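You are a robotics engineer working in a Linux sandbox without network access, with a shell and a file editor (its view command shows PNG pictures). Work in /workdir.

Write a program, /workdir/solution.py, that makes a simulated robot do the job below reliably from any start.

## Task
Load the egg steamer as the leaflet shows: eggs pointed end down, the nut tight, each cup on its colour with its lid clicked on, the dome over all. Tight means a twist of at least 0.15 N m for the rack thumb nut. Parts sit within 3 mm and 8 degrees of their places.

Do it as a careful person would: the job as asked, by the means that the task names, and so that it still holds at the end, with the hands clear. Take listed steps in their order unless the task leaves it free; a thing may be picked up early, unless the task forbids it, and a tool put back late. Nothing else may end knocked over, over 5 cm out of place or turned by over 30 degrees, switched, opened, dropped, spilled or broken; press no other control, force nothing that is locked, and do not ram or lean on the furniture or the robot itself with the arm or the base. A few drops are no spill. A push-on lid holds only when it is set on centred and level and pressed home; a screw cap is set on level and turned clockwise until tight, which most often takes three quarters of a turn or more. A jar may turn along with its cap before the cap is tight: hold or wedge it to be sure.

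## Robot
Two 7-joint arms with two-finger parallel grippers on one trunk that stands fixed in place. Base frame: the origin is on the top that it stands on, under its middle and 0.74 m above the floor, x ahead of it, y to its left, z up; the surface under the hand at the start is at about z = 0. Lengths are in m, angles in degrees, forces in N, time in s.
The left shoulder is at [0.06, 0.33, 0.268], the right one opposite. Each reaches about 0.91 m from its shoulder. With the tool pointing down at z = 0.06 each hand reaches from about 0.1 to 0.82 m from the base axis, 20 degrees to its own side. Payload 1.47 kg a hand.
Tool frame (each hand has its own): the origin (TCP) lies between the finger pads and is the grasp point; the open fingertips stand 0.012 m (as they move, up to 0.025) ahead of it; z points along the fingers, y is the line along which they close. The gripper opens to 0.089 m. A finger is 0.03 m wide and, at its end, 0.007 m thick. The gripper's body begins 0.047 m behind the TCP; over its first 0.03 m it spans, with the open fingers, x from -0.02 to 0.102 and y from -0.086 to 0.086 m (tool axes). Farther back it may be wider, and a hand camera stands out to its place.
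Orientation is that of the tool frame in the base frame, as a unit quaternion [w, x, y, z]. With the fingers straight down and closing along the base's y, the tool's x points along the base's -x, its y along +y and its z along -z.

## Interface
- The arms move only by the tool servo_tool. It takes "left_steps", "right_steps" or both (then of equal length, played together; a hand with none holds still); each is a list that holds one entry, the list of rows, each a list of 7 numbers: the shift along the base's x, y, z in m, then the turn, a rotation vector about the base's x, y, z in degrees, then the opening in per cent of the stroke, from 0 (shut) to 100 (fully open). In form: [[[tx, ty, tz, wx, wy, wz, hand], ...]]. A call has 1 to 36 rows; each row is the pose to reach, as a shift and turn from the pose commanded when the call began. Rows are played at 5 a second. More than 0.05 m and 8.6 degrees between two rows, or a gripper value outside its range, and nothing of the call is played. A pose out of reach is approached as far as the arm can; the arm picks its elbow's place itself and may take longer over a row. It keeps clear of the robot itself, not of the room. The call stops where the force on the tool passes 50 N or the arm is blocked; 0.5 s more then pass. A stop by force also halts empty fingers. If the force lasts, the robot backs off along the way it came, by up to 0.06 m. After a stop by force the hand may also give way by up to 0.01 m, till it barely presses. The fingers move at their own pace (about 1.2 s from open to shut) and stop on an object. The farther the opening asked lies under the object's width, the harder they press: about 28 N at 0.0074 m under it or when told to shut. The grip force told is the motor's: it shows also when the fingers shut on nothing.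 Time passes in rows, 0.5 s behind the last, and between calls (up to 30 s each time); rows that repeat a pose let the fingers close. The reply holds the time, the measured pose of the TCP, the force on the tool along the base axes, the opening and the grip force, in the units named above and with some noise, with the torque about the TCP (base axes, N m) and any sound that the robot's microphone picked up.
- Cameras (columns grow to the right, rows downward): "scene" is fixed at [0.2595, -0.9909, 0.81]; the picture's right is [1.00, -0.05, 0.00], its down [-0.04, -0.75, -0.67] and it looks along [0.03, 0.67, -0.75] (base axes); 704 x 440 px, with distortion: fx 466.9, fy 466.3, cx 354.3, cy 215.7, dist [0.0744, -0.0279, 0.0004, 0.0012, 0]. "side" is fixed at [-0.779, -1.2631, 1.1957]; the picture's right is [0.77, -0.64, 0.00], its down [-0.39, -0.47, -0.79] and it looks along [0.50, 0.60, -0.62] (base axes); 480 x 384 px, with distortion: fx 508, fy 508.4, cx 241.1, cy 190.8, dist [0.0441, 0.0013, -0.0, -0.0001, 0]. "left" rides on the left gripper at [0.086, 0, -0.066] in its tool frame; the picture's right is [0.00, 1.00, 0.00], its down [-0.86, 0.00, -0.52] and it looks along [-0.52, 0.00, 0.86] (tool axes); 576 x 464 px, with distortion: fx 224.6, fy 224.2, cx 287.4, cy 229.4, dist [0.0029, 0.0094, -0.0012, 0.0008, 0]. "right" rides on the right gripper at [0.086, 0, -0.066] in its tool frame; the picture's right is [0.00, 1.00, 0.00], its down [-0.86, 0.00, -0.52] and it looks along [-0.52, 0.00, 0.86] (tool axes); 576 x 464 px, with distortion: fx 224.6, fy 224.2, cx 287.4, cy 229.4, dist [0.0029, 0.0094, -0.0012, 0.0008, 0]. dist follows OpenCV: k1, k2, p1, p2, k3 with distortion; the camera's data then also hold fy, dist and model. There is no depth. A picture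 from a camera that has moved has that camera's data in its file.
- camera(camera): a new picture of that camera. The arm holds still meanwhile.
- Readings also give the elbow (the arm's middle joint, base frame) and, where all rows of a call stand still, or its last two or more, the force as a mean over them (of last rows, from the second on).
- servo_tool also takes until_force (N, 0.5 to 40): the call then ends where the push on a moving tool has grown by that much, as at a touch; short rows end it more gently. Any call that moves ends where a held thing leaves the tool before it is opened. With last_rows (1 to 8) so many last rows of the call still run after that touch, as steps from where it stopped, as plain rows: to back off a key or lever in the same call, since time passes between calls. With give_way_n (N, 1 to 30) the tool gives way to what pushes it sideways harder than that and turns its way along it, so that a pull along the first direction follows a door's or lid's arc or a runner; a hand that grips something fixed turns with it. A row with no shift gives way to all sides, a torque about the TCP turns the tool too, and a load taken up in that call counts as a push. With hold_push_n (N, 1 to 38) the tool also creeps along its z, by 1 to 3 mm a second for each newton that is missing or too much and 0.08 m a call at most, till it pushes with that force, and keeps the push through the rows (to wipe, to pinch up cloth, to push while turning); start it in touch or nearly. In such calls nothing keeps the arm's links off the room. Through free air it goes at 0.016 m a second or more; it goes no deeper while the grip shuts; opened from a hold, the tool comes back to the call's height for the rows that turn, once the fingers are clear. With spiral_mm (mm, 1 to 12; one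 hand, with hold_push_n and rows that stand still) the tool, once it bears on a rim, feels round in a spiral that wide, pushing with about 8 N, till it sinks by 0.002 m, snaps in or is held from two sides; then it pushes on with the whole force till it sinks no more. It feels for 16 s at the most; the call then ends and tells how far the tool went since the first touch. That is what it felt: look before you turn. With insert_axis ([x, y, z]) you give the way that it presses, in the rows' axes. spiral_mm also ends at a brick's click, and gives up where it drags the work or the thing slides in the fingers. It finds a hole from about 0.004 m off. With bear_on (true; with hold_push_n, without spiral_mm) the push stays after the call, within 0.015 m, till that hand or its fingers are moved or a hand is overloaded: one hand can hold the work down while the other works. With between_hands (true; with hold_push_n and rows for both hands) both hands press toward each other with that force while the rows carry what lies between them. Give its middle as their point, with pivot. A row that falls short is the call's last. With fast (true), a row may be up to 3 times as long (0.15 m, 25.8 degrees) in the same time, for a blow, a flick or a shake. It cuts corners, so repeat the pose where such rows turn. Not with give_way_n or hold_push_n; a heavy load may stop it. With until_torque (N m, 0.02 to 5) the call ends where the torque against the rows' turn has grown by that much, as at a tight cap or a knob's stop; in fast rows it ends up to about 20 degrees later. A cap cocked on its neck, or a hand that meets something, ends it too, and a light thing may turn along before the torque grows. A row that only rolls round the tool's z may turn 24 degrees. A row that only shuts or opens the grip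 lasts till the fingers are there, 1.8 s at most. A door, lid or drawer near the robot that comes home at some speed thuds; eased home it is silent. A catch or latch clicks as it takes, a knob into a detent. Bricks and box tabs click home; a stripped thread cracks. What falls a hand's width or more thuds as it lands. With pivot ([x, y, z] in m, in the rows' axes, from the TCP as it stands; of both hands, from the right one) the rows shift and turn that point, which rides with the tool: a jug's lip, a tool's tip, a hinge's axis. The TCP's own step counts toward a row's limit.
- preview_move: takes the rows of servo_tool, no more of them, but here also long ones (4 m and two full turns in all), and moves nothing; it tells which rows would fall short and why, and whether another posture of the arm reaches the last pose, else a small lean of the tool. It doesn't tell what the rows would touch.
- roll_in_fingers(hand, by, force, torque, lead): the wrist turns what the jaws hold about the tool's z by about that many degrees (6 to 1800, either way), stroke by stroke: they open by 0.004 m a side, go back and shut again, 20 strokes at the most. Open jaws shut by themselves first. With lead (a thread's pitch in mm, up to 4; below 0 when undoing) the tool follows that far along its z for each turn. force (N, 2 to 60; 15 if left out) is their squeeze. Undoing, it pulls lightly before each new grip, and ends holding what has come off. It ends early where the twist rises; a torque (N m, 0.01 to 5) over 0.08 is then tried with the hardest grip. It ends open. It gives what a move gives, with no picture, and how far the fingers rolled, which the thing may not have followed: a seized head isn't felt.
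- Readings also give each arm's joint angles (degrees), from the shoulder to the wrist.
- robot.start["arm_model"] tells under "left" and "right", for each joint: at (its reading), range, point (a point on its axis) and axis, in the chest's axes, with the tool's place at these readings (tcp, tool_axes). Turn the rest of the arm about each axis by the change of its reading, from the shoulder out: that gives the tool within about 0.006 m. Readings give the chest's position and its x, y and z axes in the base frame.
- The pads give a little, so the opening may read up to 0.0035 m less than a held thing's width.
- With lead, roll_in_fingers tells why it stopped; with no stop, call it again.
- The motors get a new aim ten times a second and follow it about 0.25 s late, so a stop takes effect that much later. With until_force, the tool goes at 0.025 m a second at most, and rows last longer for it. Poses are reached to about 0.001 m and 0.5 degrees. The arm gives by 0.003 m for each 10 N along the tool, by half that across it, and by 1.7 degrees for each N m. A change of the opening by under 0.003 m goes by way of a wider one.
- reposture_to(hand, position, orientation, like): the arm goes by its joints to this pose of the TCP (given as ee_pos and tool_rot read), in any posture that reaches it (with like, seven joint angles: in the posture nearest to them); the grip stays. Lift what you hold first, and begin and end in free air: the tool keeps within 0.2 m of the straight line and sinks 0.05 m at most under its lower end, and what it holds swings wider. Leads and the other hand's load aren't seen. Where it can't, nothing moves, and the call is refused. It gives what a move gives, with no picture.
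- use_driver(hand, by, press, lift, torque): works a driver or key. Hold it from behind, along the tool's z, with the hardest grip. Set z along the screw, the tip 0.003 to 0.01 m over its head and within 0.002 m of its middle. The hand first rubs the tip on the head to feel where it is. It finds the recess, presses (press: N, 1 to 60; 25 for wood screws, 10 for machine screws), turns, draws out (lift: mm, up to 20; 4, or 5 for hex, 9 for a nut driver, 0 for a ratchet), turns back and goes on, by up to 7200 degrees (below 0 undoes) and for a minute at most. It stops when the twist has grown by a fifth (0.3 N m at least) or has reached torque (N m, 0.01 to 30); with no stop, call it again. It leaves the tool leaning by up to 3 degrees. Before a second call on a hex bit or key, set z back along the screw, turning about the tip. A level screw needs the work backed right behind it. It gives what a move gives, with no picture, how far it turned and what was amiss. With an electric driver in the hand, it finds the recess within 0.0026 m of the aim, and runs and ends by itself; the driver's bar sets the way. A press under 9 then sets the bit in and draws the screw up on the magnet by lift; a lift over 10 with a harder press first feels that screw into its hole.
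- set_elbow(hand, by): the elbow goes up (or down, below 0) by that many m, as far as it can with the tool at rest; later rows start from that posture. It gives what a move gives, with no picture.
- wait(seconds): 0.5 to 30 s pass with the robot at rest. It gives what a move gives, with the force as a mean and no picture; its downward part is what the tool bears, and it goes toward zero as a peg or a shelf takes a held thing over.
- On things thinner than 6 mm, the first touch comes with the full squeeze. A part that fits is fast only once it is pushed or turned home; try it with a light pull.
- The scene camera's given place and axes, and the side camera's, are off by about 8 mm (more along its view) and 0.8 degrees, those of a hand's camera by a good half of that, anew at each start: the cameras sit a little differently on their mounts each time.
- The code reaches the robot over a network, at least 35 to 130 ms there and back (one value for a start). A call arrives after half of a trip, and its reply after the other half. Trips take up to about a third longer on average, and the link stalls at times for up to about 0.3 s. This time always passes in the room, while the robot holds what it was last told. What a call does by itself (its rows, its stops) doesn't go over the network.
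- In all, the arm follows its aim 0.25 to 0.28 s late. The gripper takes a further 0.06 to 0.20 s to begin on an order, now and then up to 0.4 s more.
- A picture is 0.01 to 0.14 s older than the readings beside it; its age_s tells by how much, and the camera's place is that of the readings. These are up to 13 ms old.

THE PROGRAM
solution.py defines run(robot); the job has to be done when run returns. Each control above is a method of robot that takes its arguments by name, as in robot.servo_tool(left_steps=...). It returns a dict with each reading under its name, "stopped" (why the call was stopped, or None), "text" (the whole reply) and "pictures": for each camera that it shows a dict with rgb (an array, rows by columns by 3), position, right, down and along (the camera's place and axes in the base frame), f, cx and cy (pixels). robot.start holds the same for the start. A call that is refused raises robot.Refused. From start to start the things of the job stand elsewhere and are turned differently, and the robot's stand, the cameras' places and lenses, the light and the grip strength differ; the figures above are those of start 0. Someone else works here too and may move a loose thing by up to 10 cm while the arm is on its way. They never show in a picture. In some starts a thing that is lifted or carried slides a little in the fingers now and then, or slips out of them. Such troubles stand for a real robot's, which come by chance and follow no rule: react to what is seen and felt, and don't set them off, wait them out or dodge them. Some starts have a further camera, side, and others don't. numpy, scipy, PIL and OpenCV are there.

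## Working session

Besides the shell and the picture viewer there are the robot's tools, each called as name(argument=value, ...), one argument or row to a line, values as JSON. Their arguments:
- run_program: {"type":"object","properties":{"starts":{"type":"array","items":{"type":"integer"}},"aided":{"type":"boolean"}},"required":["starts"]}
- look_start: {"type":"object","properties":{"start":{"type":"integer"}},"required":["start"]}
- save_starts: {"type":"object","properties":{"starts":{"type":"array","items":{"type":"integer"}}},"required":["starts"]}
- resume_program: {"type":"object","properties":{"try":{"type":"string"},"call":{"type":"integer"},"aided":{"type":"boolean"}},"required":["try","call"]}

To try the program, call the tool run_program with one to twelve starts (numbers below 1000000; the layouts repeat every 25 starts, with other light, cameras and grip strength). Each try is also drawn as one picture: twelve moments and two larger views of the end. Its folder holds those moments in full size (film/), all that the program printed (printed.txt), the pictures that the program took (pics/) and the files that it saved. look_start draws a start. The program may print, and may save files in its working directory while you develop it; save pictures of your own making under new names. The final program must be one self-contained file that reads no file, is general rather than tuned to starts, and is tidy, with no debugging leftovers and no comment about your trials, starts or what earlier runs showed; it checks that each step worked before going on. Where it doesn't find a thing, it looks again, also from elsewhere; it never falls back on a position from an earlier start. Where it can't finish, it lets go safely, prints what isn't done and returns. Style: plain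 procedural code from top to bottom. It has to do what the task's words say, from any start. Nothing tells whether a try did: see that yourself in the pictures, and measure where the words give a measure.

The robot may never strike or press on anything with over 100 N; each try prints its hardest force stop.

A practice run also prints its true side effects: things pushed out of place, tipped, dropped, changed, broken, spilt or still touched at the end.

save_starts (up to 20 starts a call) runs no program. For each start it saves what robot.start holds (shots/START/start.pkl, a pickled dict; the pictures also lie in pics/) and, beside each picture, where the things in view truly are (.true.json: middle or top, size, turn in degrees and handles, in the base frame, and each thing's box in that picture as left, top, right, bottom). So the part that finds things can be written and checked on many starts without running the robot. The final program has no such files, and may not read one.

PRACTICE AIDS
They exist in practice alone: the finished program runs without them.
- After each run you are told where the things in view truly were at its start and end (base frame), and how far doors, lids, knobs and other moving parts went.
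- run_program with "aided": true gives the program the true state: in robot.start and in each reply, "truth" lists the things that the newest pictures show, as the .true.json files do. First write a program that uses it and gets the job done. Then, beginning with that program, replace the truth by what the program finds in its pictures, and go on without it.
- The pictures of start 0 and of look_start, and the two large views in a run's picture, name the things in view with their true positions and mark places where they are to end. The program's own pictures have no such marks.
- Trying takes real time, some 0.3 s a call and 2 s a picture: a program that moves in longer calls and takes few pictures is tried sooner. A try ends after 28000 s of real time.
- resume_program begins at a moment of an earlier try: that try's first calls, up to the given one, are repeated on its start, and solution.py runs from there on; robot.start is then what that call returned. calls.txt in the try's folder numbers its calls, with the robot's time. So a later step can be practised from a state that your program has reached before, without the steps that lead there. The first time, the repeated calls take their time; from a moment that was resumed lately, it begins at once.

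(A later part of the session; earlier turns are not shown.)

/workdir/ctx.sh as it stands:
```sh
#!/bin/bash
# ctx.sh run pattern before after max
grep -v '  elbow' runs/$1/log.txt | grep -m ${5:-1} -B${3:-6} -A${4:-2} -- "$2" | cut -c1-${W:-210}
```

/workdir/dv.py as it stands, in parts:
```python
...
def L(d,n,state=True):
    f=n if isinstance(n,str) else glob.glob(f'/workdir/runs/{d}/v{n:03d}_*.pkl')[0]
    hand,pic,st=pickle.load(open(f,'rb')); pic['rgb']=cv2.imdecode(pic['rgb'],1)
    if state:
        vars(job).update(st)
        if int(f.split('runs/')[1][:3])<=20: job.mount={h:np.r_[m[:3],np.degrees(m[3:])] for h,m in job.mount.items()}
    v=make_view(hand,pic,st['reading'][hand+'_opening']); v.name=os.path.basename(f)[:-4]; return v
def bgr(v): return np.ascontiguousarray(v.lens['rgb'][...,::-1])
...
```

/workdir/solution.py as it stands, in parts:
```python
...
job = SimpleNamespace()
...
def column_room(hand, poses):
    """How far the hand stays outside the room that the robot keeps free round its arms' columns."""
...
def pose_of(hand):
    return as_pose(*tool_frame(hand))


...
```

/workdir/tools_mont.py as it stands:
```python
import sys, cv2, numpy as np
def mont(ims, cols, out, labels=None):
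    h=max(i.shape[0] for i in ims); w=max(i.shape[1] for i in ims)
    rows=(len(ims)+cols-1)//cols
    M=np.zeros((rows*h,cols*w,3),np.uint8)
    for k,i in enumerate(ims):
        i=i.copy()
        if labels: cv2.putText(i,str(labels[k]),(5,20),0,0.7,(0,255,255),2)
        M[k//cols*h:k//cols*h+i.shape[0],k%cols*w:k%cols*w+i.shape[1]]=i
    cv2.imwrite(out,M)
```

run_program(
  starts=[0,10,14,15,16,17,18,19,20,21,22,24],
  aided=true,
)

```text
start 0: the program ran to its end; ended at 1296 s after 463 calls; force stops 0; side effects: none; picture: runs/022_start0/film.png
truly, at the start (base frame, m): egg steamer base middle [0.32, -0.209, 0.039], turned -80.0 degrees; egg rack middle [0.398, 0.052, 0.01], turned -58.0 degrees; brown egg middle [0.164, 0.069, 0.032], turned -91.0 degrees; brown egg middle [0.163, 0.011, 0.032], turned -91.0 degrees; brown egg middle [0.163, -0.047, 0.032], turned -91.0 degrees; brown egg middle [0.222, 0.068, 0.032], turned -91.0 degrees; brown egg middle [0.221, 0.01, 0.032], turned -91.0 degrees; brown egg middle [0.221, -0.048, 0.032], turned -91.0 degrees; tier post middle [0.123, 0.2, 0.041], turned -76.0 degrees; cup rack middle [0.36, 0.268, 0.01], turned -119.0 degrees; green egg bite cup middle [0.161, -0.291, 0.015], turned -113.0 degrees; orange egg bite cup middle [0.19, -0.368, 0.015], turned -117.0 degrees; green egg bite cup middle [0.319, -0.392, 0.015], turned -81.0 degrees; orange egg bite cup middle [0.236, -0.449, 0.015], turned -91.0 degrees; steamer dome middle [0.457, -0.43, 0.075], turned -88.0 degrees; rack thumb nut middle [0.203, 0.199, 0.009], turned -102.0 degrees
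truly, at the end (base frame, m): egg steamer base middle [0.32, -0.209, 0.039], turned -80.0 degrees; egg rack middle [0.321, -0.209, 0.05], turned -80.0 degrees; brown egg middle [0.271, -0.192, 0.072], turned -147.0 degrees; brown egg middle [0.33, -0.26, 0.072], turned 171.0 degrees; brown egg middle [0.361, -0.176, 0.072], turned 153.0 degrees; brown egg middle [0.28, -0.244, 0.072], turned -147.0 degrees; brown egg middle [0.312, -0.157, 0.072], turned -147.0 degrees; brown egg middle [0.371, -0.227, 0.072], turned -123.0 degrees; tier post middle [0.32, -0.209, 0.101], turned -82.0 degrees; cup rack middle [0.32, -0.209, 0.118], turned 97.0 degrees; green egg bite cup middle [0.161, -0.291, 0.015], turned -113.0 degrees; orange egg bite cup middle [0.35, -0.171, 0.127], turned -68.0 degrees; green egg bite cup middle [0.282, -0.179, 0.127], turned 16.0 degrees; orange egg bite cup middle [0.291, -0.246, 0.127], turned -49.0 degrees; steamer dome middle [0.457, -0.43, 0.075], turned -88.0 degrees; rack thumb nut middle [0.32, -0.209, 0.137], turned -52.0 degrees
post: the arm fell short of its aim
cup: the arm fell short of its aim
letting go: the arm fell short of its aim
cup: the arm fell short of its aim
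cup: the arm fell short of its aim
cup: the arm fell short of its aim
cup: the arm fell short of its aim
cup: the arm fell short of its aim
letting go: the arm fell short of its aim
cup: the arm fell short of its aim
letting go: the arm fell short of its aim
Not done: cup, lid, lid, lid, lid, dome

start 10: the program ran to its end; ended at 1465 s after 566 calls; force stops 0; side effects: none; picture: runs/022_start10/film.png
truly, at the start (base frame, m): egg steamer base middle [0.361, -0.162, 0.039], turned -81.0 degrees; egg rack middle [0.384, 0.084, 0.01], turned -76.0 degrees; brown egg middle [0.137, 0.054, 0.032], turned -89.0 degrees; brown egg middle [0.137, -0.004, 0.032], turned -89.0 degrees; brown egg middle [0.138, -0.062, 0.032], turned -89.0 degrees; brown egg middle [0.195, 0.055, 0.032], turned -89.0 degrees; brown egg middle [0.195, -0.003, 0.032], turned -89.0 degrees; brown egg middle [0.196, -0.061, 0.032], turned -89.0 degrees; tier post middle [0.271, 0.26, 0.041], turned -107.0 degrees; cup rack middle [0.406, 0.325, 0.01], turned -103.0 degrees; green egg bite cup middle [0.17, -0.24, 0.015], turned -75.0 degrees; orange egg bite cup middle [0.197, -0.352, 0.015], turned -125.0 degrees; green egg bite cup middle [0.344, -0.318, 0.015], turned -54.0 degrees; orange egg bite cup middle [0.34, -0.416, 0.015], turned -88.0 degrees; steamer dome middle [0.488, -0.386, 0.075], turned -96.0 degrees; rack thumb nut middle [0.22, 0.275, 0.009], turned -101.0 degrees
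truly, at the end (base frame, m): egg steamer base middle [0.361, -0.162, 0.039], turned -81.0 degrees; egg rack middle [0.361, -0.162, 0.05], turned -81.0 degrees; brown egg middle [0.32, -0.195, 0.072], turned 76.0 degrees; brown egg middle [0.411, -0.18, 0.072], turned -164.0 degrees; brown egg middle [0.401, -0.128, 0.072], turned 148.0 degrees; brown egg middle [0.311, -0.143, 0.072], turned -74.0 degrees; brown egg middle [0.353, -0.11, 0.072], turned -122.0 degrees; brown egg middle [0.37, -0.214, 0.072], turned 166.0 degrees; tier post middle [0.36, -0.162, 0.101], turned -80.0 degrees; cup rack middle [0.361, -0.162, 0.118], turned -81.0 degrees; green egg bite cup middle [0.402, -0.191, 0.127], turned 167.0 degrees; orange egg bite cup middle [0.389, -0.123, 0.127], turned -97.0 degrees; green egg bite cup middle [0.32, -0.135, 0.127], turned 131.0 degrees; orange egg bite cup middle [0.333, -0.202, 0.127], turned 71.0 degrees; steamer dome middle [0.361, -0.163, 0.121], turned -153.0 degrees; rack thumb nut middle [0.36, -0.162, 0.137], turned -72.0 degrees
lid: it is not where it was seen last
lid: it does not go into its seat
The steamer is loaded.

start 14: the program ran to its end; ended at 1239 s after 451 calls; force stops 0; side effects: none; picture: runs/022_start14/film.png
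truly, at the start (base frame, m): egg steamer base middle [0.367, -0.27, 0.039], turned -94.0 degrees; egg rack middle [0.409, -0.07, 0.01], turned -93.0 degrees; brown egg middle [0.17, 0.083, 0.032], turned -109.0 degrees; brown egg middle [0.152, 0.028, 0.032], turned -109.0 degrees; brown egg middle [0.133, -0.027, 0.032], turned -109.0 degrees; brown egg middle [0.225, 0.064, 0.032], turned -109.0 degrees; brown egg middle [0.207, 0.01, 0.032], turned -109.0 degrees; brown egg middle [0.188, -0.045, 0.032], turned -109.0 degrees; tier post middle [0.208, 0.15, 0.041], turned -66.0 degrees; cup rack middle [0.417, 0.143, 0.01], turned -98.0 degrees; green egg bite cup middle [0.17, -0.398, 0.015], turned -93.0 degrees; orange egg bite cup middle [0.131, -0.484, 0.015], turned -75.0 degrees; green egg bite cup middle [0.266, -0.458, 0.015], turned -58.0 degrees; orange egg bite cup middle [0.371, -0.479, 0.015], turned -77.0 degrees; steamer dome middle [0.522, -0.501, 0.075], turned -75.0 degrees; rack thumb nut middle [0.18, 0.223, 0.009], turned -100.0 degrees
truly, at the end (base frame, m): egg steamer base middle [0.367, -0.27, 0.039], turned -94.0 degrees; egg rack middle [0.367, -0.27, 0.05], turned -94.0 degrees; brown egg middle [0.324, -0.239, 0.072], turned -161.0 degrees; brown egg middle [0.364, -0.323, 0.072], turned 73.0 degrees; brown egg middle [0.415, -0.245, 0.072], turned 121.0 degrees; brown egg middle [0.32, -0.292, 0.072], turned 151.0 degrees; brown egg middle [0.372, -0.217, 0.072], turned -179.0 degrees; brown egg middle [0.411, -0.3, 0.072], turned -143.0 degrees; tier post middle [0.367, -0.27, 0.101], turned -95.0 degrees; cup rack middle [0.367, -0.27, 0.118], turned -95.0 degrees; green egg bite cup middle [0.399, -0.307, 0.127], turned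 -147.0 degrees; orange egg bite cup middle [0.329, -0.301, 0.127], turned -2.0 degrees; green egg bite cup middle [0.336, -0.233, 0.127], turned -87.0 degrees; orange egg bite cup middle [0.405, -0.239, 0.127], turned 81.0 degrees; steamer dome middle [0.367, -0.27, 0.121], turned -151.0 degrees; rack thumb nut middle [0.367, -0.27, 0.137], turned -164.0 degrees
The steamer is loaded.

start 15: the program ran to its end; ended at 1500 s after 547 calls; force stops 0; side effects: none; picture: runs/022_start15/film.png
truly, at the start (base frame, m): egg steamer base middle [0.349, -0.169, 0.039], turned -75.0 degrees; egg rack middle [0.386, 0.127, 0.01], turned -86.0 degrees; brown egg middle [0.134, 0.175, 0.032], turned -81.0 degrees; brown egg middle [0.143, 0.117, 0.032], turned -81.0 degrees; brown egg middle [0.152, 0.06, 0.032], turned -81.0 degrees; brown egg middle [0.191, 0.184, 0.032], turned -81.0 degrees; brown egg middle [0.2, 0.127, 0.032], turned -81.0 degrees; brown egg middle [0.209, 0.069, 0.032], turned -81.0 degrees; tier post middle [0.171, 0.261, 0.041], turned -52.0 degrees; cup rack middle [0.413, 0.277, 0.01], turned -90.0 degrees; green egg bite cup middle [0.138, -0.235, 0.015], turned -56.0 degrees; orange egg bite cup middle [0.166, -0.351, 0.015], turned -99.0 degrees; green egg bite cup middle [0.271, -0.333, 0.015], turned -96.0 degrees; orange egg bite cup middle [0.384, -0.391, 0.015], turned -79.0 degrees; steamer dome middle [0.527, -0.39, 0.075], turned -102.0 degrees; rack thumb nut middle [0.265, 0.331, 0.009], turned -55.0 degrees
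truly, at the end (base frame, m): egg steamer base middle [0.349, -0.169, 0.039], turned -75.0 degrees; egg rack middle [0.35, -0.168, 0.05], turned -74.0 degrees; brown egg middle [0.387, -0.131, 0.072], turned -89.0 degrees; brown egg middle [0.336, -0.117, 0.072], turned -137.0 degrees; brown egg middle [0.365, -0.219, 0.072], turned 163.0 degrees; brown egg middle [0.402, -0.182, 0.072], turned -35.0 degrees; brown egg middle [0.313, -0.207, 0.072], turned -137.0 degrees; brown egg middle [0.298, -0.156, 0.072], turned -59.0 degrees; tier post middle [0.349, -0.169, 0.101], turned -76.0 degrees; cup rack middle [0.35, -0.169, 0.118], turned 105.0 degrees; green egg bite cup middle [0.392, -0.194, 0.127], turned -168.0 degrees; orange egg bite cup middle [0.375, -0.126, 0.127], turned -61.0 degrees; green egg bite cup middle [0.308, -0.143, 0.127], turned -135.0 degrees; orange egg bite cup middle [0.324, -0.211, 0.127], turned 67.0 degrees; steamer dome middle [0.35, -0.169, 0.121], turned -159.0 degrees; rack thumb nut middle [0.349, -0.169, 0.137], turned -49.0 degrees
post: it does not go into its seat
cup rack: it slipped out of the fingers
The steamer is loaded.

start 16: the program ran to its end; ended at 1234 s after 489 calls; force stops 0; side effects: none; picture: runs/022_start16/film.png
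truly, at the start (base frame, m): egg steamer base middle [0.364, -0.164, 0.039], turned -95.0 degrees; egg rack middle [0.424, 0.053, 0.01], turned -66.0 degrees; brown egg middle [0.121, 0.123, 0.032], turned -78.0 degrees; brown egg middle [0.133, 0.066, 0.032], turned -78.0 degrees; brown egg middle [0.145, 0.009, 0.032], turned -78.0 degrees; brown egg middle [0.177, 0.135, 0.032], turned -78.0 degrees; brown egg middle [0.19, 0.078, 0.032], turned -78.0 degrees; brown egg middle [0.202, 0.022, 0.032], turned -78.0 degrees; tier post middle [0.272, 0.148, 0.041], turned -53.0 degrees; cup rack middle [0.449, 0.301, 0.01], turned -126.0 degrees; green egg bite cup middle [0.174, -0.268, 0.015], turned -68.0 degrees; orange egg bite cup middle [0.197, -0.419, 0.015], turned -77.0 degrees; green egg bite cup middle [0.355, -0.32, 0.015], turned -86.0 degrees; orange egg bite cup middle [0.275, -0.332, 0.015], turned -92.0 degrees; steamer dome middle [0.523, -0.373, 0.075], turned -96.0 degrees; rack thumb nut middle [0.186, 0.314, 0.009], turned -127.0 degrees
truly, at the end (base frame, m): egg steamer base middle [0.364, -0.164, 0.039], turned -95.0 degrees; egg rack middle [0.364, -0.164, 0.05], turned -95.0 degrees; brown egg middle [0.412, -0.141, 0.072], turned -118.0 degrees; brown egg middle [0.359, -0.217, 0.072], turned 169.0 degrees; brown egg middle [0.37, -0.111, 0.072], turned -162.0 degrees; brown egg middle [0.322, -0.134, 0.072], turned -11.0 degrees; brown egg middle [0.316, -0.185, 0.072], turned -166.0 degrees; brown egg middle [0.407, -0.195, 0.072], turned -144.0 degrees; tier post middle [0.364, -0.164, 0.101], turned -94.0 degrees; cup rack middle [0.364, -0.165, 0.118], turned -94.0 degrees; green egg bite cup middle [0.396, -0.202, 0.127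], turned -132.0 degrees; orange egg bite cup middle [0.4, -0.133, 0.127], turned -53.0 degrees; green egg bite cup middle [0.331, -0.128, 0.127], turned -75.0 degrees; orange egg bite cup middle [0.328, -0.196, 0.127], turned -90.0 degrees; steamer dome middle [0.363, -0.163, 0.121], turned -155.0 degrees; rack thumb nut middle [0.364, -0.164, 0.137], turned 65.0 degrees
The steamer is loaded.

start 17: the program ran to its end; ended at 1188 s after 434 calls; force stops 0; side effects: none; picture: runs/022_start17/film.png
truly, at the start (base frame, m): egg steamer base middle [0.313, -0.264, 0.039], turned -100.0 degrees; egg rack middle [0.433, 0.009, 0.01], turned -73.0 degrees; brown egg middle [0.134, 0.022, 0.032], turned -67.0 degrees; brown egg middle [0.157, -0.032, 0.032], turned -67.0 degrees; brown egg middle [0.18, -0.085, 0.032], turned -67.0 degrees; brown egg middle [0.187, 0.045, 0.032], turned -67.0 degrees; brown egg middle [0.21, -0.008, 0.032], turned -67.0 degrees; brown egg middle [0.233, -0.062, 0.032], turned -67.0 degrees; tier post middle [0.163, 0.163, 0.041], turned -83.0 degrees; cup rack middle [0.416, 0.224, 0.01], turned -95.0 degrees; green egg bite cup middle [0.195, -0.424, 0.015], turned -122.0 degrees; orange egg bite cup middle [0.255, -0.507, 0.015], turned -124.0 degrees; green egg bite cup middle [0.296, -0.415, 0.015], turned -80.0 degrees; orange egg bite cup middle [0.346, -0.507, 0.015], turned -100.0 degrees; steamer dome middle [0.514, -0.507, 0.075], turned -127.0 degrees; rack thumb nut middle [0.304, 0.086, 0.009], turned -87.0 degrees
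truly, at the end (base frame, m): egg steamer base middle [0.313, -0.264, 0.039], turned -100.0 degrees; egg rack middle [0.313, -0.264, 0.05], turned -100.0 degrees; brown egg middle [0.273, -0.229, 0.072], turned -95.0 degrees; brown egg middle [0.355, -0.298, 0.072], turned -155.0 degrees; brown egg middle [0.364, -0.247, 0.072], turned 157.0 degrees; brown egg middle [0.264, -0.283, 0.072], turned -119.0 degrees; brown egg middle [0.304, -0.316, 0.072], turned 163.0 degrees; brown egg middle [0.322, -0.213, 0.072], turned -71.0 degrees; tier post middle [0.313, -0.265, 0.101], turned -102.0 degrees; cup rack middle [0.313, -0.265, 0.118], turned -102.0 degrees; green egg bite cup middle [0.34, -0.306, 0.127], turned -170.0 degrees; orange egg bite cup middle [0.354, -0.239, 0.127], turned -88.0 degrees; green egg bite cup middle [0.286, -0.224, 0.127], turned -111.0 degrees; orange egg bite cup middle [0.272, -0.292, 0.127], turned -68.0 degrees; steamer dome middle [0.313, -0.265, 0.121], turned 162.0 degrees; rack thumb nut middle [0.313, -0.265, 0.137], turned 136.0 degrees
The steamer is loaded.

start 18: the program ran to its end; ended at 1247 s after 474 calls; force stops 0; side effects: none; picture: runs/022_start18/film.png
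truly, at the start (base frame, m): egg steamer base middle [0.275, -0.28, 0.039], turned -89.0 degrees; egg rack middle [0.378, -0.046, 0.01], turned -55.0 degrees; brown egg middle [0.148, 0.017, 0.032], turned -106.0 degrees; brown egg middle [0.132, -0.039, 0.032], turned -106.0 degrees; brown egg middle [0.116, -0.094, 0.032], turned -106.0 degrees; brown egg middle [0.204, 0.001, 0.032], turned -106.0 degrees; brown egg middle [0.188, -0.055, 0.032], turned -106.0 degrees; brown egg middle [0.171, -0.111, 0.032], turned -106.0 degrees; tier post middle [0.143, 0.157, 0.041], turned -112.0 degrees; cup rack middle [0.392, 0.2, 0.01], turned -119.0 degrees; green egg bite cup middle [0.205, -0.435, 0.015], turned -109.0 degrees; orange egg bite cup middle [0.107, -0.425, 0.015], turned -64.0 degrees; green egg bite cup middle [0.32, -0.43, 0.015], turned -106.0 degrees; orange egg bite cup middle [0.308, -0.501, 0.015], turned -99.0 degrees; steamer dome middle [0.48, -0.499, 0.075], turned -68.0 degrees; rack thumb nut middle [0.229, 0.256, 0.009], turned -78.0 degrees
truly, at the end (base frame, m): egg steamer base middle [0.275, -0.28, 0.039], turned -89.0 degrees; egg rack middle [0.275, -0.28, 0.05], turned -88.0 degrees; brown egg middle [0.23, -0.309, 0.072], turned 142.0 degrees; brown egg middle [0.274, -0.227, 0.072], turned -176.0 degrees; brown egg middle [0.321, -0.252, 0.072], turned 117.0 degrees; brown egg middle [0.229, -0.255, 0.072], turned -87.0 degrees; brown egg middle [0.278, -0.334, 0.072], turned -153.0 degrees; brown egg middle [0.323, -0.305, 0.072], turned -134.0 degrees; tier post middle [0.275, -0.28, 0.101], turned -89.0 degrees; cup rack middle [0.275, -0.28, 0.118], turned -89.0 degrees; green egg bite cup middle [0.31, -0.315, 0.127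], turned -156.0 degrees; orange egg bite cup middle [0.308, -0.245, 0.127], turned 9.0 degrees; green egg bite cup middle [0.24, -0.246, 0.127], turned -129.0 degrees; orange egg bite cup middle [0.24, -0.314, 0.127], turned -57.0 degrees; steamer dome middle [0.277, -0.28, 0.121], turned -139.0 degrees; rack thumb nut middle [0.275, -0.28, 0.137], turned -150.0 degrees
The steamer is loaded.

start 19: the program ran to its end; ended at 1244 s after 474 calls; force stops 0; side effects: none; picture: runs/022_start19/film.png
truly, at the start (base frame, m): egg steamer base middle [0.264, -0.213, 0.039], turned -107.0 degrees; egg rack middle [0.415, 0.052, 0.01], turned -67.0 degrees; brown egg middle [0.148, 0.06, 0.032], turned -87.0 degrees; brown egg middle [0.151, 0.002, 0.032], turned -87.0 degrees; brown egg middle [0.154, -0.056, 0.032], turned -87.0 degrees; brown egg middle [0.206, 0.063, 0.032], turned -87.0 degrees; brown egg middle [0.209, 0.005, 0.032], turned -87.0 degrees; brown egg middle [0.212, -0.053, 0.032], turned -87.0 degrees; tier post middle [0.134, 0.128, 0.041], turned -54.0 degrees; cup rack middle [0.376, 0.263, 0.01], turned -105.0 degrees; green egg bite cup middle [0.208, -0.384, 0.015], turned -88.0 degrees; orange egg bite cup middle [0.175, -0.45, 0.015], turned -78.0 degrees; green egg bite cup middle [0.365, -0.391, 0.015], turned -58.0 degrees; orange egg bite cup middle [0.291, -0.384, 0.015], turned -96.0 degrees; steamer dome middle [0.554, -0.329, 0.075], turned -89.0 degrees; rack thumb nut middle [0.109, 0.225, 0.009], turned -69.0 degrees
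truly, at the end (base frame, m): egg steamer base middle [0.264, -0.213, 0.039], turned -107.0 degrees; egg rack middle [0.265, -0.213, 0.05], turned -107.0 degrees; brown egg middle [0.25, -0.264, 0.072], turned 130.0 degrees; brown egg middle [0.3, -0.252, 0.072], turned 130.0 degrees; brown egg middle [0.317, -0.201, 0.072], turned -110.0 degrees; brown egg middle [0.214, -0.226, 0.072], turned -98.0 degrees; brown egg middle [0.229, -0.175, 0.072], turned -92.0 degrees; brown egg middle [0.28, -0.162, 0.072], turned -152.0 degrees; tier post middle [0.264, -0.213, 0.101], turned -107.0 degrees; cup rack middle [0.264, -0.213, 0.118], turned -108.0 degrees; green egg bite cup middle [0.244, -0.169, 0.127], turned 15.0 degrees; orange egg bite cup middle [0.309, -0.192, 0.127], turned -36.0 degrees; green egg bite cup middle [0.287, -0.258, 0.127], turned -112.0 degrees; orange egg bite cup middle [0.222, -0.235, 0.127], turned -80.0 degrees; steamer dome middle [0.264, -0.214, 0.121], turned -148.0 degrees; rack thumb nut middle [0.264, -0.213, 0.137], turned 2.0 degrees
The steamer is loaded.

start 20: the program ran to its end; ended at 1228 s after 451 calls; force stops 0; side effects: none; picture: runs/022_start20/film.png
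truly, at the start (base frame, m): egg steamer base middle [0.341, -0.252, 0.039], turned -87.0 degrees; egg rack middle [0.408, -0.041, 0.01], turned -72.0 degrees; brown egg middle [0.123, -0.045, 0.032], turned -80.0 degrees; brown egg middle [0.133, -0.102, 0.032], turned -80.0 degrees; brown egg middle [0.143, -0.16, 0.032], turned -80.0 degrees; brown egg middle [0.18, -0.035, 0.032], turned -80.0 degrees; brown egg middle [0.19, -0.092, 0.032], turned -80.0 degrees; brown egg middle [0.2, -0.149, 0.032], turned -80.0 degrees; tier post middle [0.167, 0.133, 0.041], turned -85.0 degrees; cup rack middle [0.43, 0.231, 0.01], turned -122.0 degrees; green egg bite cup middle [0.196, -0.365, 0.015], turned -59.0 degrees; orange egg bite cup middle [0.163, -0.441, 0.015], turned -104.0 degrees; green egg bite cup middle [0.273, -0.434, 0.015], turned -88.0 degrees; orange egg bite cup middle [0.252, -0.522, 0.015], turned -75.0 degrees; steamer dome middle [0.485, -0.533, 0.075], turned -88.0 degrees; rack thumb nut middle [0.189, 0.237, 0.009], turned -121.0 degrees
truly, at the end (base frame, m): egg steamer base middle [0.341, -0.252, 0.039], turned -87.0 degrees; egg rack middle [0.341, -0.253, 0.05], turned -87.0 degrees; brown egg middle [0.34, -0.2, 0.072], turned -114.0 degrees; brown egg middle [0.343, -0.307, 0.072], turned 145.0 degrees; brown egg middle [0.386, -0.224, 0.072], turned 156.0 degrees; brown egg middle [0.297, -0.28, 0.072], turned -156.0 degrees; brown egg middle [0.295, -0.229, 0.072], turned 168.0 degrees; brown egg middle [0.389, -0.277, 0.072], turned -126.0 degrees; tier post middle [0.341, -0.252, 0.101], turned -90.0 degrees; cup rack middle [0.341, -0.252, 0.118], turned -90.0 degrees; green egg bite cup middle [0.376, -0.288, 0.127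], turned -124.0 degrees; orange egg bite cup middle [0.376, -0.218, 0.127], turned -44.0 degrees; green egg bite cup middle [0.306, -0.219, 0.127], turned -118.0 degrees; orange egg bite cup middle [0.306, -0.287, 0.127], turned -20.0 degrees; steamer dome middle [0.342, -0.253, 0.121], turned -157.0 degrees; rack thumb nut middle [0.341, -0.252, 0.137], turned 173.0 degrees
The steamer is loaded.

start 21: the program ran to its end; ended at 1291 s after 458 calls; force stops 0; side effects: none; picture: runs/022_start21/film.png
truly, at the start (base frame, m): egg steamer base middle [0.369, -0.163, 0.039], turned -74.0 degrees; egg rack middle [0.451, 0.104, 0.01], turned -75.0 degrees; brown egg middle [0.19, 0.159, 0.032], turned -113.0 degrees; brown egg middle [0.167, 0.106, 0.032], turned -113.0 degrees; brown egg middle [0.144, 0.053, 0.032], turned -113.0 degrees; brown egg middle [0.244, 0.136, 0.032], turned -113.0 degrees; brown egg middle [0.221, 0.083, 0.032], turned -113.0 degrees; brown egg middle [0.198, 0.03, 0.032], turned -113.0 degrees; tier post middle [0.2, 0.256, 0.041], turned -58.0 degrees; cup rack middle [0.42, 0.324, 0.01], turned -115.0 degrees; green egg bite cup middle [0.225, -0.325, 0.015], turned -118.0 degrees; orange egg bite cup middle [0.262, -0.409, 0.015], turned -100.0 degrees; green egg bite cup middle [0.304, -0.324, 0.015], turned -84.0 degrees; orange egg bite cup middle [0.343, -0.416, 0.015], turned -95.0 degrees; steamer dome middle [0.492, -0.42, 0.075], turned -110.0 degrees; rack thumb nut middle [0.314, 0.187, 0.009], turned -113.0 degrees
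truly, at the end (base frame, m): egg steamer base middle [0.369, -0.163, 0.039], turned -74.0 degrees; egg rack middle [0.369, -0.162, 0.05], turned -74.0 degrees; brown egg middle [0.406, -0.125, 0.072], turned -121.0 degrees; brown egg middle [0.384, -0.213, 0.072], turned 142.0 degrees; brown egg middle [0.356, -0.112, 0.072], turned 149.0 degrees; brown egg middle [0.333, -0.201, 0.072], turned 124.0 degrees; brown egg middle [0.319, -0.149, 0.072], turned 88.0 degrees; brown egg middle [0.42, -0.176, 0.072], turned -175.0 degrees; tier post middle [0.369, -0.163, 0.101], turned 104.0 degrees; cup rack middle [0.369, -0.163, 0.118], turned -77.0 degrees; green egg bite cup middle [0.41, -0.19, 0.127], turned 177.0 degrees; orange egg bite cup middle [0.342, -0.204, 0.127], turned -58.0 degrees; green egg bite cup middle [0.327, -0.138, 0.127], turned -126.0 degrees; orange egg bite cup middle [0.395, -0.122, 0.127], turned 80.0 degrees; steamer dome middle [0.37, -0.162, 0.121], turned -167.0 degrees; rack thumb nut middle [0.369, -0.163, 0.137], turned -75.0 degrees
The steamer is loaded.

start 22: the program ran to its end; ended at 1305 s after 502 calls; force stops 0; side effects: none; picture: runs/022_start22/film.png
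truly, at the start (base frame, m): egg steamer base middle [0.278, -0.258, 0.039], turned -87.0 degrees; egg rack middle [0.377, -0.004, 0.01], turned -90.0 degrees; brown egg middle [0.138, 0.066, 0.032], turned -111.0 degrees; brown egg middle [0.117, 0.012, 0.032], turned -111.0 degrees; brown egg middle [0.096, -0.042, 0.032], turned -111.0 degrees; brown egg middle [0.192, 0.045, 0.032], turned -111.0 degrees; brown egg middle [0.171, -0.009, 0.032], turned -111.0 degrees; brown egg middle [0.15, -0.063, 0.032], turned -111.0 degrees; tier post middle [0.233, 0.138, 0.041], turned -95.0 degrees; cup rack middle [0.386, 0.21, 0.01], turned -110.0 degrees; green egg bite cup middle [0.145, -0.412, 0.015], turned -128.0 degrees; orange egg bite cup middle [0.134, -0.491, 0.015], turned -108.0 degrees; green egg bite cup middle [0.259, -0.398, 0.015], turned -90.0 degrees; orange egg bite cup middle [0.226, -0.476, 0.015], turned -108.0 degrees; steamer dome middle [0.436, -0.52, 0.075], turned -81.0 degrees; rack thumb nut middle [0.217, 0.245, 0.009], turned -104.0 degrees
truly, at the end (base frame, m): egg steamer base middle [0.278, -0.258, 0.039], turned -87.0 degrees; egg rack middle [0.279, -0.258, 0.05], turned -87.0 degrees; brown egg middle [0.232, -0.234, 0.072], turned -151.0 degrees; brown egg middle [0.276, -0.205, 0.072], turned -163.0 degrees; brown egg middle [0.324, -0.229, 0.072], turned -29.0 degrees; brown egg middle [0.234, -0.287, 0.072], turned -120.0 degrees; brown egg middle [0.282, -0.312, 0.072], turned -162.0 degrees; brown egg middle [0.325, -0.283, 0.072], turned -139.0 degrees; tier post middle [0.278, -0.258, 0.101], turned -88.0 degrees; cup rack middle [0.278, -0.258, 0.118], turned -88.0 degrees; green egg bite cup middle [0.315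, -0.292, 0.127], turned -157.0 degrees; orange egg bite cup middle [0.31, -0.223, 0.127], turned -34.0 degrees; green egg bite cup middle [0.242, -0.225, 0.127], turned -88.0 degrees; orange egg bite cup middle [0.245, -0.293, 0.127], turned -59.0 degrees; steamer dome middle [0.28, -0.258, 0.121], turned -150.0 degrees; rack thumb nut middle [0.278, -0.258, 0.137], turned -169.0 degrees
egg: it is not seen on its seat
The steamer is loaded.

start 24: the program ran to its end; ended at 1278 s after 483 calls; force stops 0; side effects: none; picture: runs/022_start24/film.png
truly, at the start (base frame, m): egg steamer base middle [0.28, -0.133, 0.039], turned -89.0 degrees; egg rack middle [0.367, 0.15, 0.01], turned -57.0 degrees; brown egg middle [0.139, 0.209, 0.032], turned -100.0 degrees; brown egg middle [0.129, 0.152, 0.032], turned -100.0 degrees; brown egg middle [0.12, 0.095, 0.032], turned -100.0 degrees; brown egg middle [0.196, 0.2, 0.032], turned -100.0 degrees; brown egg middle [0.187, 0.142, 0.032], turned -100.0 degrees; brown egg middle [0.177, 0.085, 0.032], turned -100.0 degrees; tier post middle [0.216, 0.294, 0.041], turned -56.0 degrees; cup rack middle [0.378, 0.362, 0.01], turned -86.0 degrees; green egg bite cup middle [0.195, -0.275, 0.015], turned -103.0 degrees; orange egg bite cup middle [0.124, -0.251, 0.015], turned -101.0 degrees; green egg bite cup middle [0.283, -0.302, 0.015], turned -90.0 degrees; orange egg bite cup middle [0.292, -0.377, 0.015], turned -88.0 degrees; steamer dome middle [0.499, -0.29, 0.075], turned -106.0 degrees; rack thumb nut middle [0.185, 0.369, 0.009], turned -95.0 degrees
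truly, at the end (base frame, m): egg steamer base middle [0.28, -0.133, 0.039], turned -89.0 degrees; egg rack middle [0.281, -0.133, 0.05], turned -89.0 degrees; brown egg middle [0.325, -0.106, 0.072], turned 63.0 degrees; brown egg middle [0.28, -0.079, 0.072], turned -153.0 degrees; brown egg middle [0.281, -0.187, 0.072], turned 142.0 degrees; brown egg middle [0.328, -0.158, 0.072], turned -63.0 degrees; brown egg middle [0.234, -0.106, 0.072], turned -32.0 degrees; brown egg middle [0.236, -0.159, 0.072], turned -123.0 degrees; tier post middle [0.28, -0.133, 0.101], turned -90.0 degrees; cup rack middle [0.28, -0.133, 0.118], turned -90.0 degrees; green egg bite cup middle [0.245, -0.099, 0.127], turned -1.0 degrees; orange egg bite cup middle [0.315, -0.099, 0.127], turned -167.0 degrees; green egg bite cup middle [0.315, -0.169, 0.127], turned -151.0 degrees; orange egg bite cup middle [0.244, -0.168, 0.127], turned -71.0 degrees; steamer dome middle [0.281, -0.132, 0.121], turned -153.0 degrees; rack thumb nut middle [0.28, -0.133, 0.137], turned -136.0 degrees
The steamer is loaded.
```

```bash
cd /workdir; grep -E -A60 'PLAN cup' runs/022_start0/log.txt | grep -E 'PLAN|!!|reach|elbow|repost' | cut -c1-290 | tail -40;  W=300 ./ctx.sh 022_start0 '!!' 3 3 1
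```

```text
676 PLAN cup rack left lean 10 w 0.026 take 270 leave 270 cost 1.2 [359.4, 268.3, 0.0] call 276
726 PLAN nut left lean 15 w 0.0256 take 318 leave 114 cost 0.4 [202.9, 198.7, 0.0] call 297
1029 PLAN cup right lean 10 w 0.0455 take 324 leave 90 cost 0.5 [235.9, -449.2, 0.0] call 346
1050    reposture_to left [0.2143, 0.9088, 0.3506] [0.0, -0.4, 1.1]  []
1082    elbow right ([-0.091, -0.2237, 0.4987], [-25.5, -46.3, 35.9, 149.2, 24.0, 82.8, -13.0]) [-0.0833, -0.2937, 0.5279] [-6.6, -39.3, 20.9, 150.1, 13.9, 78.2, -1.7]
1095 PLAN cup right lean 25 w 0.0455 take 324 leave 96 cost 1.2 [190.5, -368.2, 0.0] call 374
1140 PLAN cup right lean 30 w 0.0455 take 228 leave 48 cost 1.8 [319.4, -392.7, 0.0] call 397
1187 PLAN cup right lean 30 w 0.0455 take 330 leave 12 cost 2.2 [161.2, -291.1, 0.0] call 417
1196    servo_tool right [0.1806, -0.3027, 0.0916] [-0.1, 0.3, 1.5]  ["right hand out of reach, approached as far as the arm can: row 5 (row 5: the arm would meet the robot's body; short by 0.004 m and"]
1196 !! play Trouble the arm fell short of its aim
1197    servo_tool right [0.1809, -0.3028, 0.0918] [-0.7, 0.4, 0.3]  ["right hand out of reach, approached as far as the arm can: row 1 (row 1: the arm would meet the robot's body; short by 0.003 m and"]
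1197 !! play Trouble the arm fell short of its aim
1197 PLAN cup right lean 30 w 0.0455 take 78 leave 84 cost 2.7 [161.6, -290.9, 0.0] call 422
1209    servo_tool right [0.1651, -0.2689, 0.0895] [0.1, 0.3, 0.8]  ["right hand out of reach, approached as far as the arm can: row 6 (row 6: the arm would meet the robot's body; short by 0.004 m and"]
1209 !! play Trouble the arm fell short of its aim
1212 PLAN cup right lean 25 w 0.0455 take 348 leave 192 cost 3.0 [160.5, -289.6, 0.0] call 428
1224    servo_tool right [0.1729, -0.2937, 0.0813] [0.5, -0.2, 0.1]  ["right hand out of reach, approached as far as the arm can: row 9 (row 9: the arm would meet the robot's body; short by 0.005 m and"]
1224 !! play Trouble the arm fell short of its aim
1226 PLAN cup right lean 35 w 0.0455 take 84 leave 48 cost 4.1 [161.4, -290.5, 0.0] call 434
1239    servo_tool right [0.1633, -0.2642, 0.0921] [-0.8, -0.1, -0.2]  ["right hand out of reach, approached as far as the arm can: row 5 (row 5: the arm would meet the robot's body; short by 0.004 m and"]
1239 !! play Trouble the arm fell short of its aim
1241 PLAN cup right lean 35 w 0.0455 take 324 leave 192 cost 4.6 [160.6, -289.9, 0.0] call 440
1254    servo_tool right [0.1833, -0.3062, 0.0926] [0.3, 0.7, -0.3]  ["right hand out of reach, approached as far as the arm can: row 5 (row 5: the arm would meet the robot's body; short by 0.006 m and"]
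1254 !! play Trouble the arm fell short of its aim
1256 PLAN cup right lean 25 w 0.0455 take 348 leave 0 cost 5.1 [161.4, -291.1, 0.0] call 446
1265    servo_tool right [0.1732, -0.2943, 0.0794] [-0.2, -0.4, -0.1]  ["right hand out of reach, approached as far as the arm can: row 10 (row 10: the arm would meet the robot's body; short by 0.007 m a"]
1265 !! play Trouble the arm fell short of its aim
1266    servo_tool right [0.1735, -0.2941, 0.0804] [0.1, -0.5, 0.2]  ["right hand out of reach, approached as far as the arm can: row 2 (row 2: the arm would meet the robot's body; short by 0.006 m and"]
1266 !! play Trouble the arm fell short of its aim
1266 PLAN cup right lean 30 w 0.0455 take 78 leave 90 cost 5.6 [161.3, -290.8, 0.0] call 452
1279    servo_tool right [0.1658, -0.2702, 0.0881] [-0.3, 0.7, 0.1]  ["right hand out of reach, approached as far as the arm can: row 6 (row 6: the arm would meet the robot's body; short by 0.003 m and"]
1279 !! play Trouble the arm fell short of its aim
1280    servo_tool right [0.1661, -0.2702, 0.0891] [0.2, 0.3, -0.8]  ["right hand out of reach, approached as far as the arm can: row 2 (row 2: the arm would meet the robot's body; short by 0.006 m and"]
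1280 !! play Trouble the arm fell short of its aim
1296    reposture_to right [0.2164, -0.9099, 0.3199] [-0.6, -0.7, -0.6]  []
573    servo_tool left [0.3239, -0.215, 0.1373] [0.2, -1.8, 8.3]  ['left hand out of reach, approached as far as the arm can: row 3 (row 3: the arm is stretched; short by 0.0 m and 0.0 degrees)', 'the left tool went since the first touch: [0.0023, 0.0006, 0.0]']
573    insert post False [3.1, 0.3, 22.2] 
574    servo_tool left [0.3232, -0.2142, 0.1374] [0.4, -1.0, 2.2]  ['left hand out of reach, approached as far as the arm can: row 2 (row 2: the arm is stretched; short by 0.005 m and 0.0 degrees)']
574 !! play Trouble the arm fell short of its aim
590    servo_tool left [0.1223, 0.1945, 0.0586] [0.3, 0.0, 0.4] TOUCH []
591    fingers 0.027 0.0266 0.1
595 look 48 look_at left call 241
```

```bash
cd /workdir && grep -c 'out of reach' runs/022*/log.txt | tr '\n' ' '; echo; ./ctx.sh 022_start10 'lid False' 9 3 1; echo ...; grep -E 'lid|!!|askew' runs/022_start10/log.txt | tail -42 | cut -c1-170
```

```text
runs/022_start0/log.txt:12 runs/022_start10/log.txt:0 runs/022_start14/log.txt:0 runs/022_start15/log.txt:0 runs/022_start16/log.txt:0 runs/022_start17/log.txt:0 runs/022_start18/log.txt:0 runs/022_start19/log.txt:0 runs/022_start20/log.txt:0 runs/022_start21/log.txt:0 runs/022_start22/log.txt:0 runs/022_start24/log.txt:0 
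1217    sight lid m0.86 s1.00 d [0.1, -0.1, 0.0] 
1225 look 90 pick_up right call 472
1225    sight lid m0.75 s1.00 d [-0.9, 1.0, 0.0] 
1227    fingers 0.047 0.0533 13.2
1242 look 91 set_down right call 477
1242    held lid m0.48 d [0.1, -0.2, 0.5] tilt0.2 
1242    track 8 m0.79 s0.53 [0.2, 0.2, 0.0] y-0.3 terr[0.3, -0.2, 0.0] tilt0 yaw0.2
1242    tier 10 m0.87 s0.75 tilt0.3 terr[0.4, -0.2, -0.1] tilt0 yaw0.6
1242    fit cup m0.89 s0.75 [391.5, -124.5, 112.3] terr[0.5, 0.5, 0.3] tilt0
1252    insert lid False [1.1, 0.6, -8.0] 
1257 look 92 set_down right call 484
1257    held lid m0.35 d [1.2, 1.4, -8.5] tilt10.0 
1257    track 8 m0.82 s0.53 [0.1, -0.1, 0.0] y0.0 terr[0.4, -0.2, 0.0] tilt0 yaw0.2
...
1028 PLAN lid right lean 5 w 0.053 take 318 leave 90 cost 0.1 [381.2, -602.8, 0.0] call 389
1037    sight lid m0.88 s1.00 d [-0.4, 0.2, 0.0] 
1044    sight lid m0.84 s0.96 d [-0.8, 0.7, 0.0] 
1059    held lid m0.59 d [-0.0, 0.1, 0.4] tilt0.2 
1067    insert lid True [0.1, -0.1, 0.1] heard: snap
1071 PLAN lid right lean 10 w 0.053 take 330 leave 36 cost 0.2 [323.6, -499.3, 0.0] call 406
1077    sight lid m0.90 s1.00 d [-0.1, -0.0, 0.0] 
1083    sight lid m0.11 s0.94 d [0.7, -0.3, 0.0] 
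1083 !! pick_up Trouble it is not where it was seen last
1110 askew lid 3 5 m0.88 tilt0 [393.0, -495.4, 0.0] 
1110 PLAN lid right lean 10 w 0.053 take 270 leave 210 cost 0.3 [203.2, -590.8, 0.0] call 426
1122    sight lid m0.93 s1.00 d [0.2, 0.1, 0.0] 
1127    sight lid m0.69 s0.97 d [-0.1, 0.9, 0.0] 
1148    held lid m0.42 d [0.2, -0.3, 0.9] tilt0.6 
1156    insert lid True [0.4, 2.9, -5.7] heard: snap
1162 PLAN lid right lean 10 w 0.053 take 288 leave 42 cost 0.3 [393.0, -495.4, 0.0] call 442
1174    sight lid m0.91 s1.00 d [-0.4, 0.1, 0.0] 
1182    sight lid m0.71 s0.97 d [-0.0, 0.8, 0.0] 
1196    held lid m0.64 d [0.0, -0.0, 0.4] tilt0.2 
1205    insert lid True [3.0, 0.1, -3.9] heard: snap
1210 PLAN lid right lean 15 w 0.053 take 306 leave 132 cost 0.5 [167.1, -479.1, 0.0] call 463
1217    sight lid m0.86 s1.00 d [0.1, -0.1, 0.0] 
1225    sight lid m0.75 s1.00 d [-0.9, 1.0, 0.0] 
1242    held lid m0.48 d [0.1, -0.2, 0.5] tilt0.2 
1252    insert lid False [1.1, 0.6, -8.0] 
1257    held lid m0.35 d [1.2, 1.4, -8.5] tilt10.0 
1269    insert lid False [0.3, -0.0, -9.0] 
1274    held lid m0.29 d [1.1, 1.3, -9.7] tilt9.3 
1286    insert lid False [-0.7, -0.2, -9.7] 
1289 !! set_down Trouble it does not go into its seat
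1333 askew lid 3 5 m0.88 tilt0 [169.3, -482.8, 0.0] 
1355 PLAN lid right lean 15 w 0.053 take 354 leave 180 cost 0.8 [169.3, -482.8, 0.0] call 522
1368    sight lid m0.84 s1.00 d [0.1, -0.3, 0.0] 
1373    sight lid m0.71 s0.97 d [-1.4, 0.5, 0.0] 
1390    held lid m0.59 d [0.1, -0.3, 0.7] tilt0.7 
1400    insert lid True [2.4, 3.8, -3.8] heard: snap
```

```bash
cd /workdir && tail -32 runs/019_start3/solution.py | cut -c1-200; OMP_NUM_THREADS=1 python3 - <<'E'
from dv import *
ims=[]
for f in sorted(glob.glob('runs/022_start0/v*.pkl'))[-7:]:
    v=L('',f); r=job.reading; print(v.name,pose_of('right'),r['right_joint angles'],r['right_elbow'],column_room('right',pose_of('right')))
    ims.append(bgr(v))
ims=[ims[0],ims[1],cv2.resize(cv2.imread(sorted(glob.glob('runs/022_start0/film/*'))[-3]),(576,360))]
print(sorted(glob.glob('runs/022_start0/film/*')))
mont(ims,3,'tmp/m.png')
E
```

```text
    print(hand,polar,job.reading[hand+'_elbow'],job.reading[hand+'_joint angles'])
def run(robot):
    begin(robot); R=[]
    goto('right',[.35,-75,.32,0,0]); goto('right',[.6,-75,.32,0,0])
    goto('left',[.45,-65,.3,0,0])
    ds=np.arange(.26,.075,-.01)
    t=time.time()
    for z in (.085,.17):
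      for b in (10,35,60,85):
        for tw in (-90,-45,0,45,90):
            for lean in (-15,0,15):
                xy=SHOULDER['right']+toward(b)*ds[:,None]
                P=np.column_stack([xy[:,:2],np.full(len(ds),z),bearing(xy-SHOULDER['left'])+tw,np.full(len(ds),lean)])
                R.append(('cross',z,b,tw,lean,P,prev('left',P)))
    print(time.time()-t)
    goto('left',[.35,25,.32,0,0]); goto('left',[.55,40,.35,0,0])
    goto('right',[.3,0,.25,0,0])
    for z in (.03,.085,.17):
      for b in (-45,25):
        for tw in (-130,-90,-45,0,45,90,130):
            for lean in (-20,-10,0,10,20):
                P=from_polar('right',np.array([[d,b,z,tw,lean] for d in ds]))
                R.append(('own',z,b,tw,lean,P,prev('right',P)))
    goto('right',[.45,60,.3,0,0])
    for z in (.03,.12):
      for b in (-10,-35,-60,-85):
        for tw in (-90,0,90):
            for lean in (-15,0,15):
                xy=SHOULDER['left']+toward(b)*ds[:,None]
                P=np.column_stack([xy[:,:2],np.full(len(ds),z),bearing(xy-SHOULDER['right'])+tw,np.full(len(ds),lean)])
                R.append(('crossR',z,b,tw,lean,P,prev('right',P)))
    pickle.dump(R,open('prev.pkl','wb'))
v079_pick_up [  0.1878  -0.3079   0.1049 -29.9692  30.4285] [-11.8, -35.4, 3.5, 169.3, 12.5, 75.3, 14.2] [-0.0648, -0.3003, 0.5365] 0.03320587795046266
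v080_pick_up [ 0.1682 -0.2625  0.1064 78.3874 29.9632] [33.0, -41.7, 23.9, 171.3, 0.8, 74.1, -31.0] [-0.0835, -0.3995, 0.5155] 0.02467477154716889
v081_pick_up [  0.1861  -0.2944   0.1087 -12.2882  24.9432] [-3.8, -41.6, 9.0, 170.8, 12.0, 75.4, 8.4] [-0.0961, -0.3095, 0.5215] 0.03472017480132748
v082_pick_up [ 0.1652 -0.2563  0.1038 83.9766 35.0981] [33.8, -35.1, 29.0, 168.8, -0.8, 74.0, -30.0] [-0.0626, -0.3824, 0.5376] 0.03122108055287369
v083_pick_up [  0.1883  -0.3118   0.1043 -35.9951  35.0802] [-14.5, -29.8, 0.3, 167.3, 13.0, 76.0, 14.7] [-0.0371, -0.3039, 0.5456] 0.0367819469248568
v084_pick_up [  0.1862  -0.2972   0.1073 -11.9764  25.0746] [-2.9, -41.1, 7.2, 170.9, 10.7, 74.9, 8.4] [-0.0911, -0.3158, 0.5228] 0.03552623196593925
v085_pick_up [ 0.1682 -0.2614  0.1057 77.8693 29.6539] [34.4, -41.0, 22.0, 171.3, -0.2, 73.9, -29.7] [-0.079, -0.4001, 0.5231] 0.025538384484317986
['runs/022_start0/film/00_0s.png', 'runs/022_start0/film/01_38s.png', 'runs/022_start0/film/02_73s.png', 'runs/022_start0/film/03_127s.png', 'runs/022_start0/film/04_215s.png', 'runs/022_start0/film/05_302s.png', 'runs/022_start0/film/06_380s.png', 'runs/022_start0/film/07_531s.png', 'runs/022_start0/film/08_748s.png', 'runs/022_start0/film/09_1033s.png', 'runs/022_start0/film/10_1149s.png', 'runs/022_start0/film/11_1296s.png']
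```

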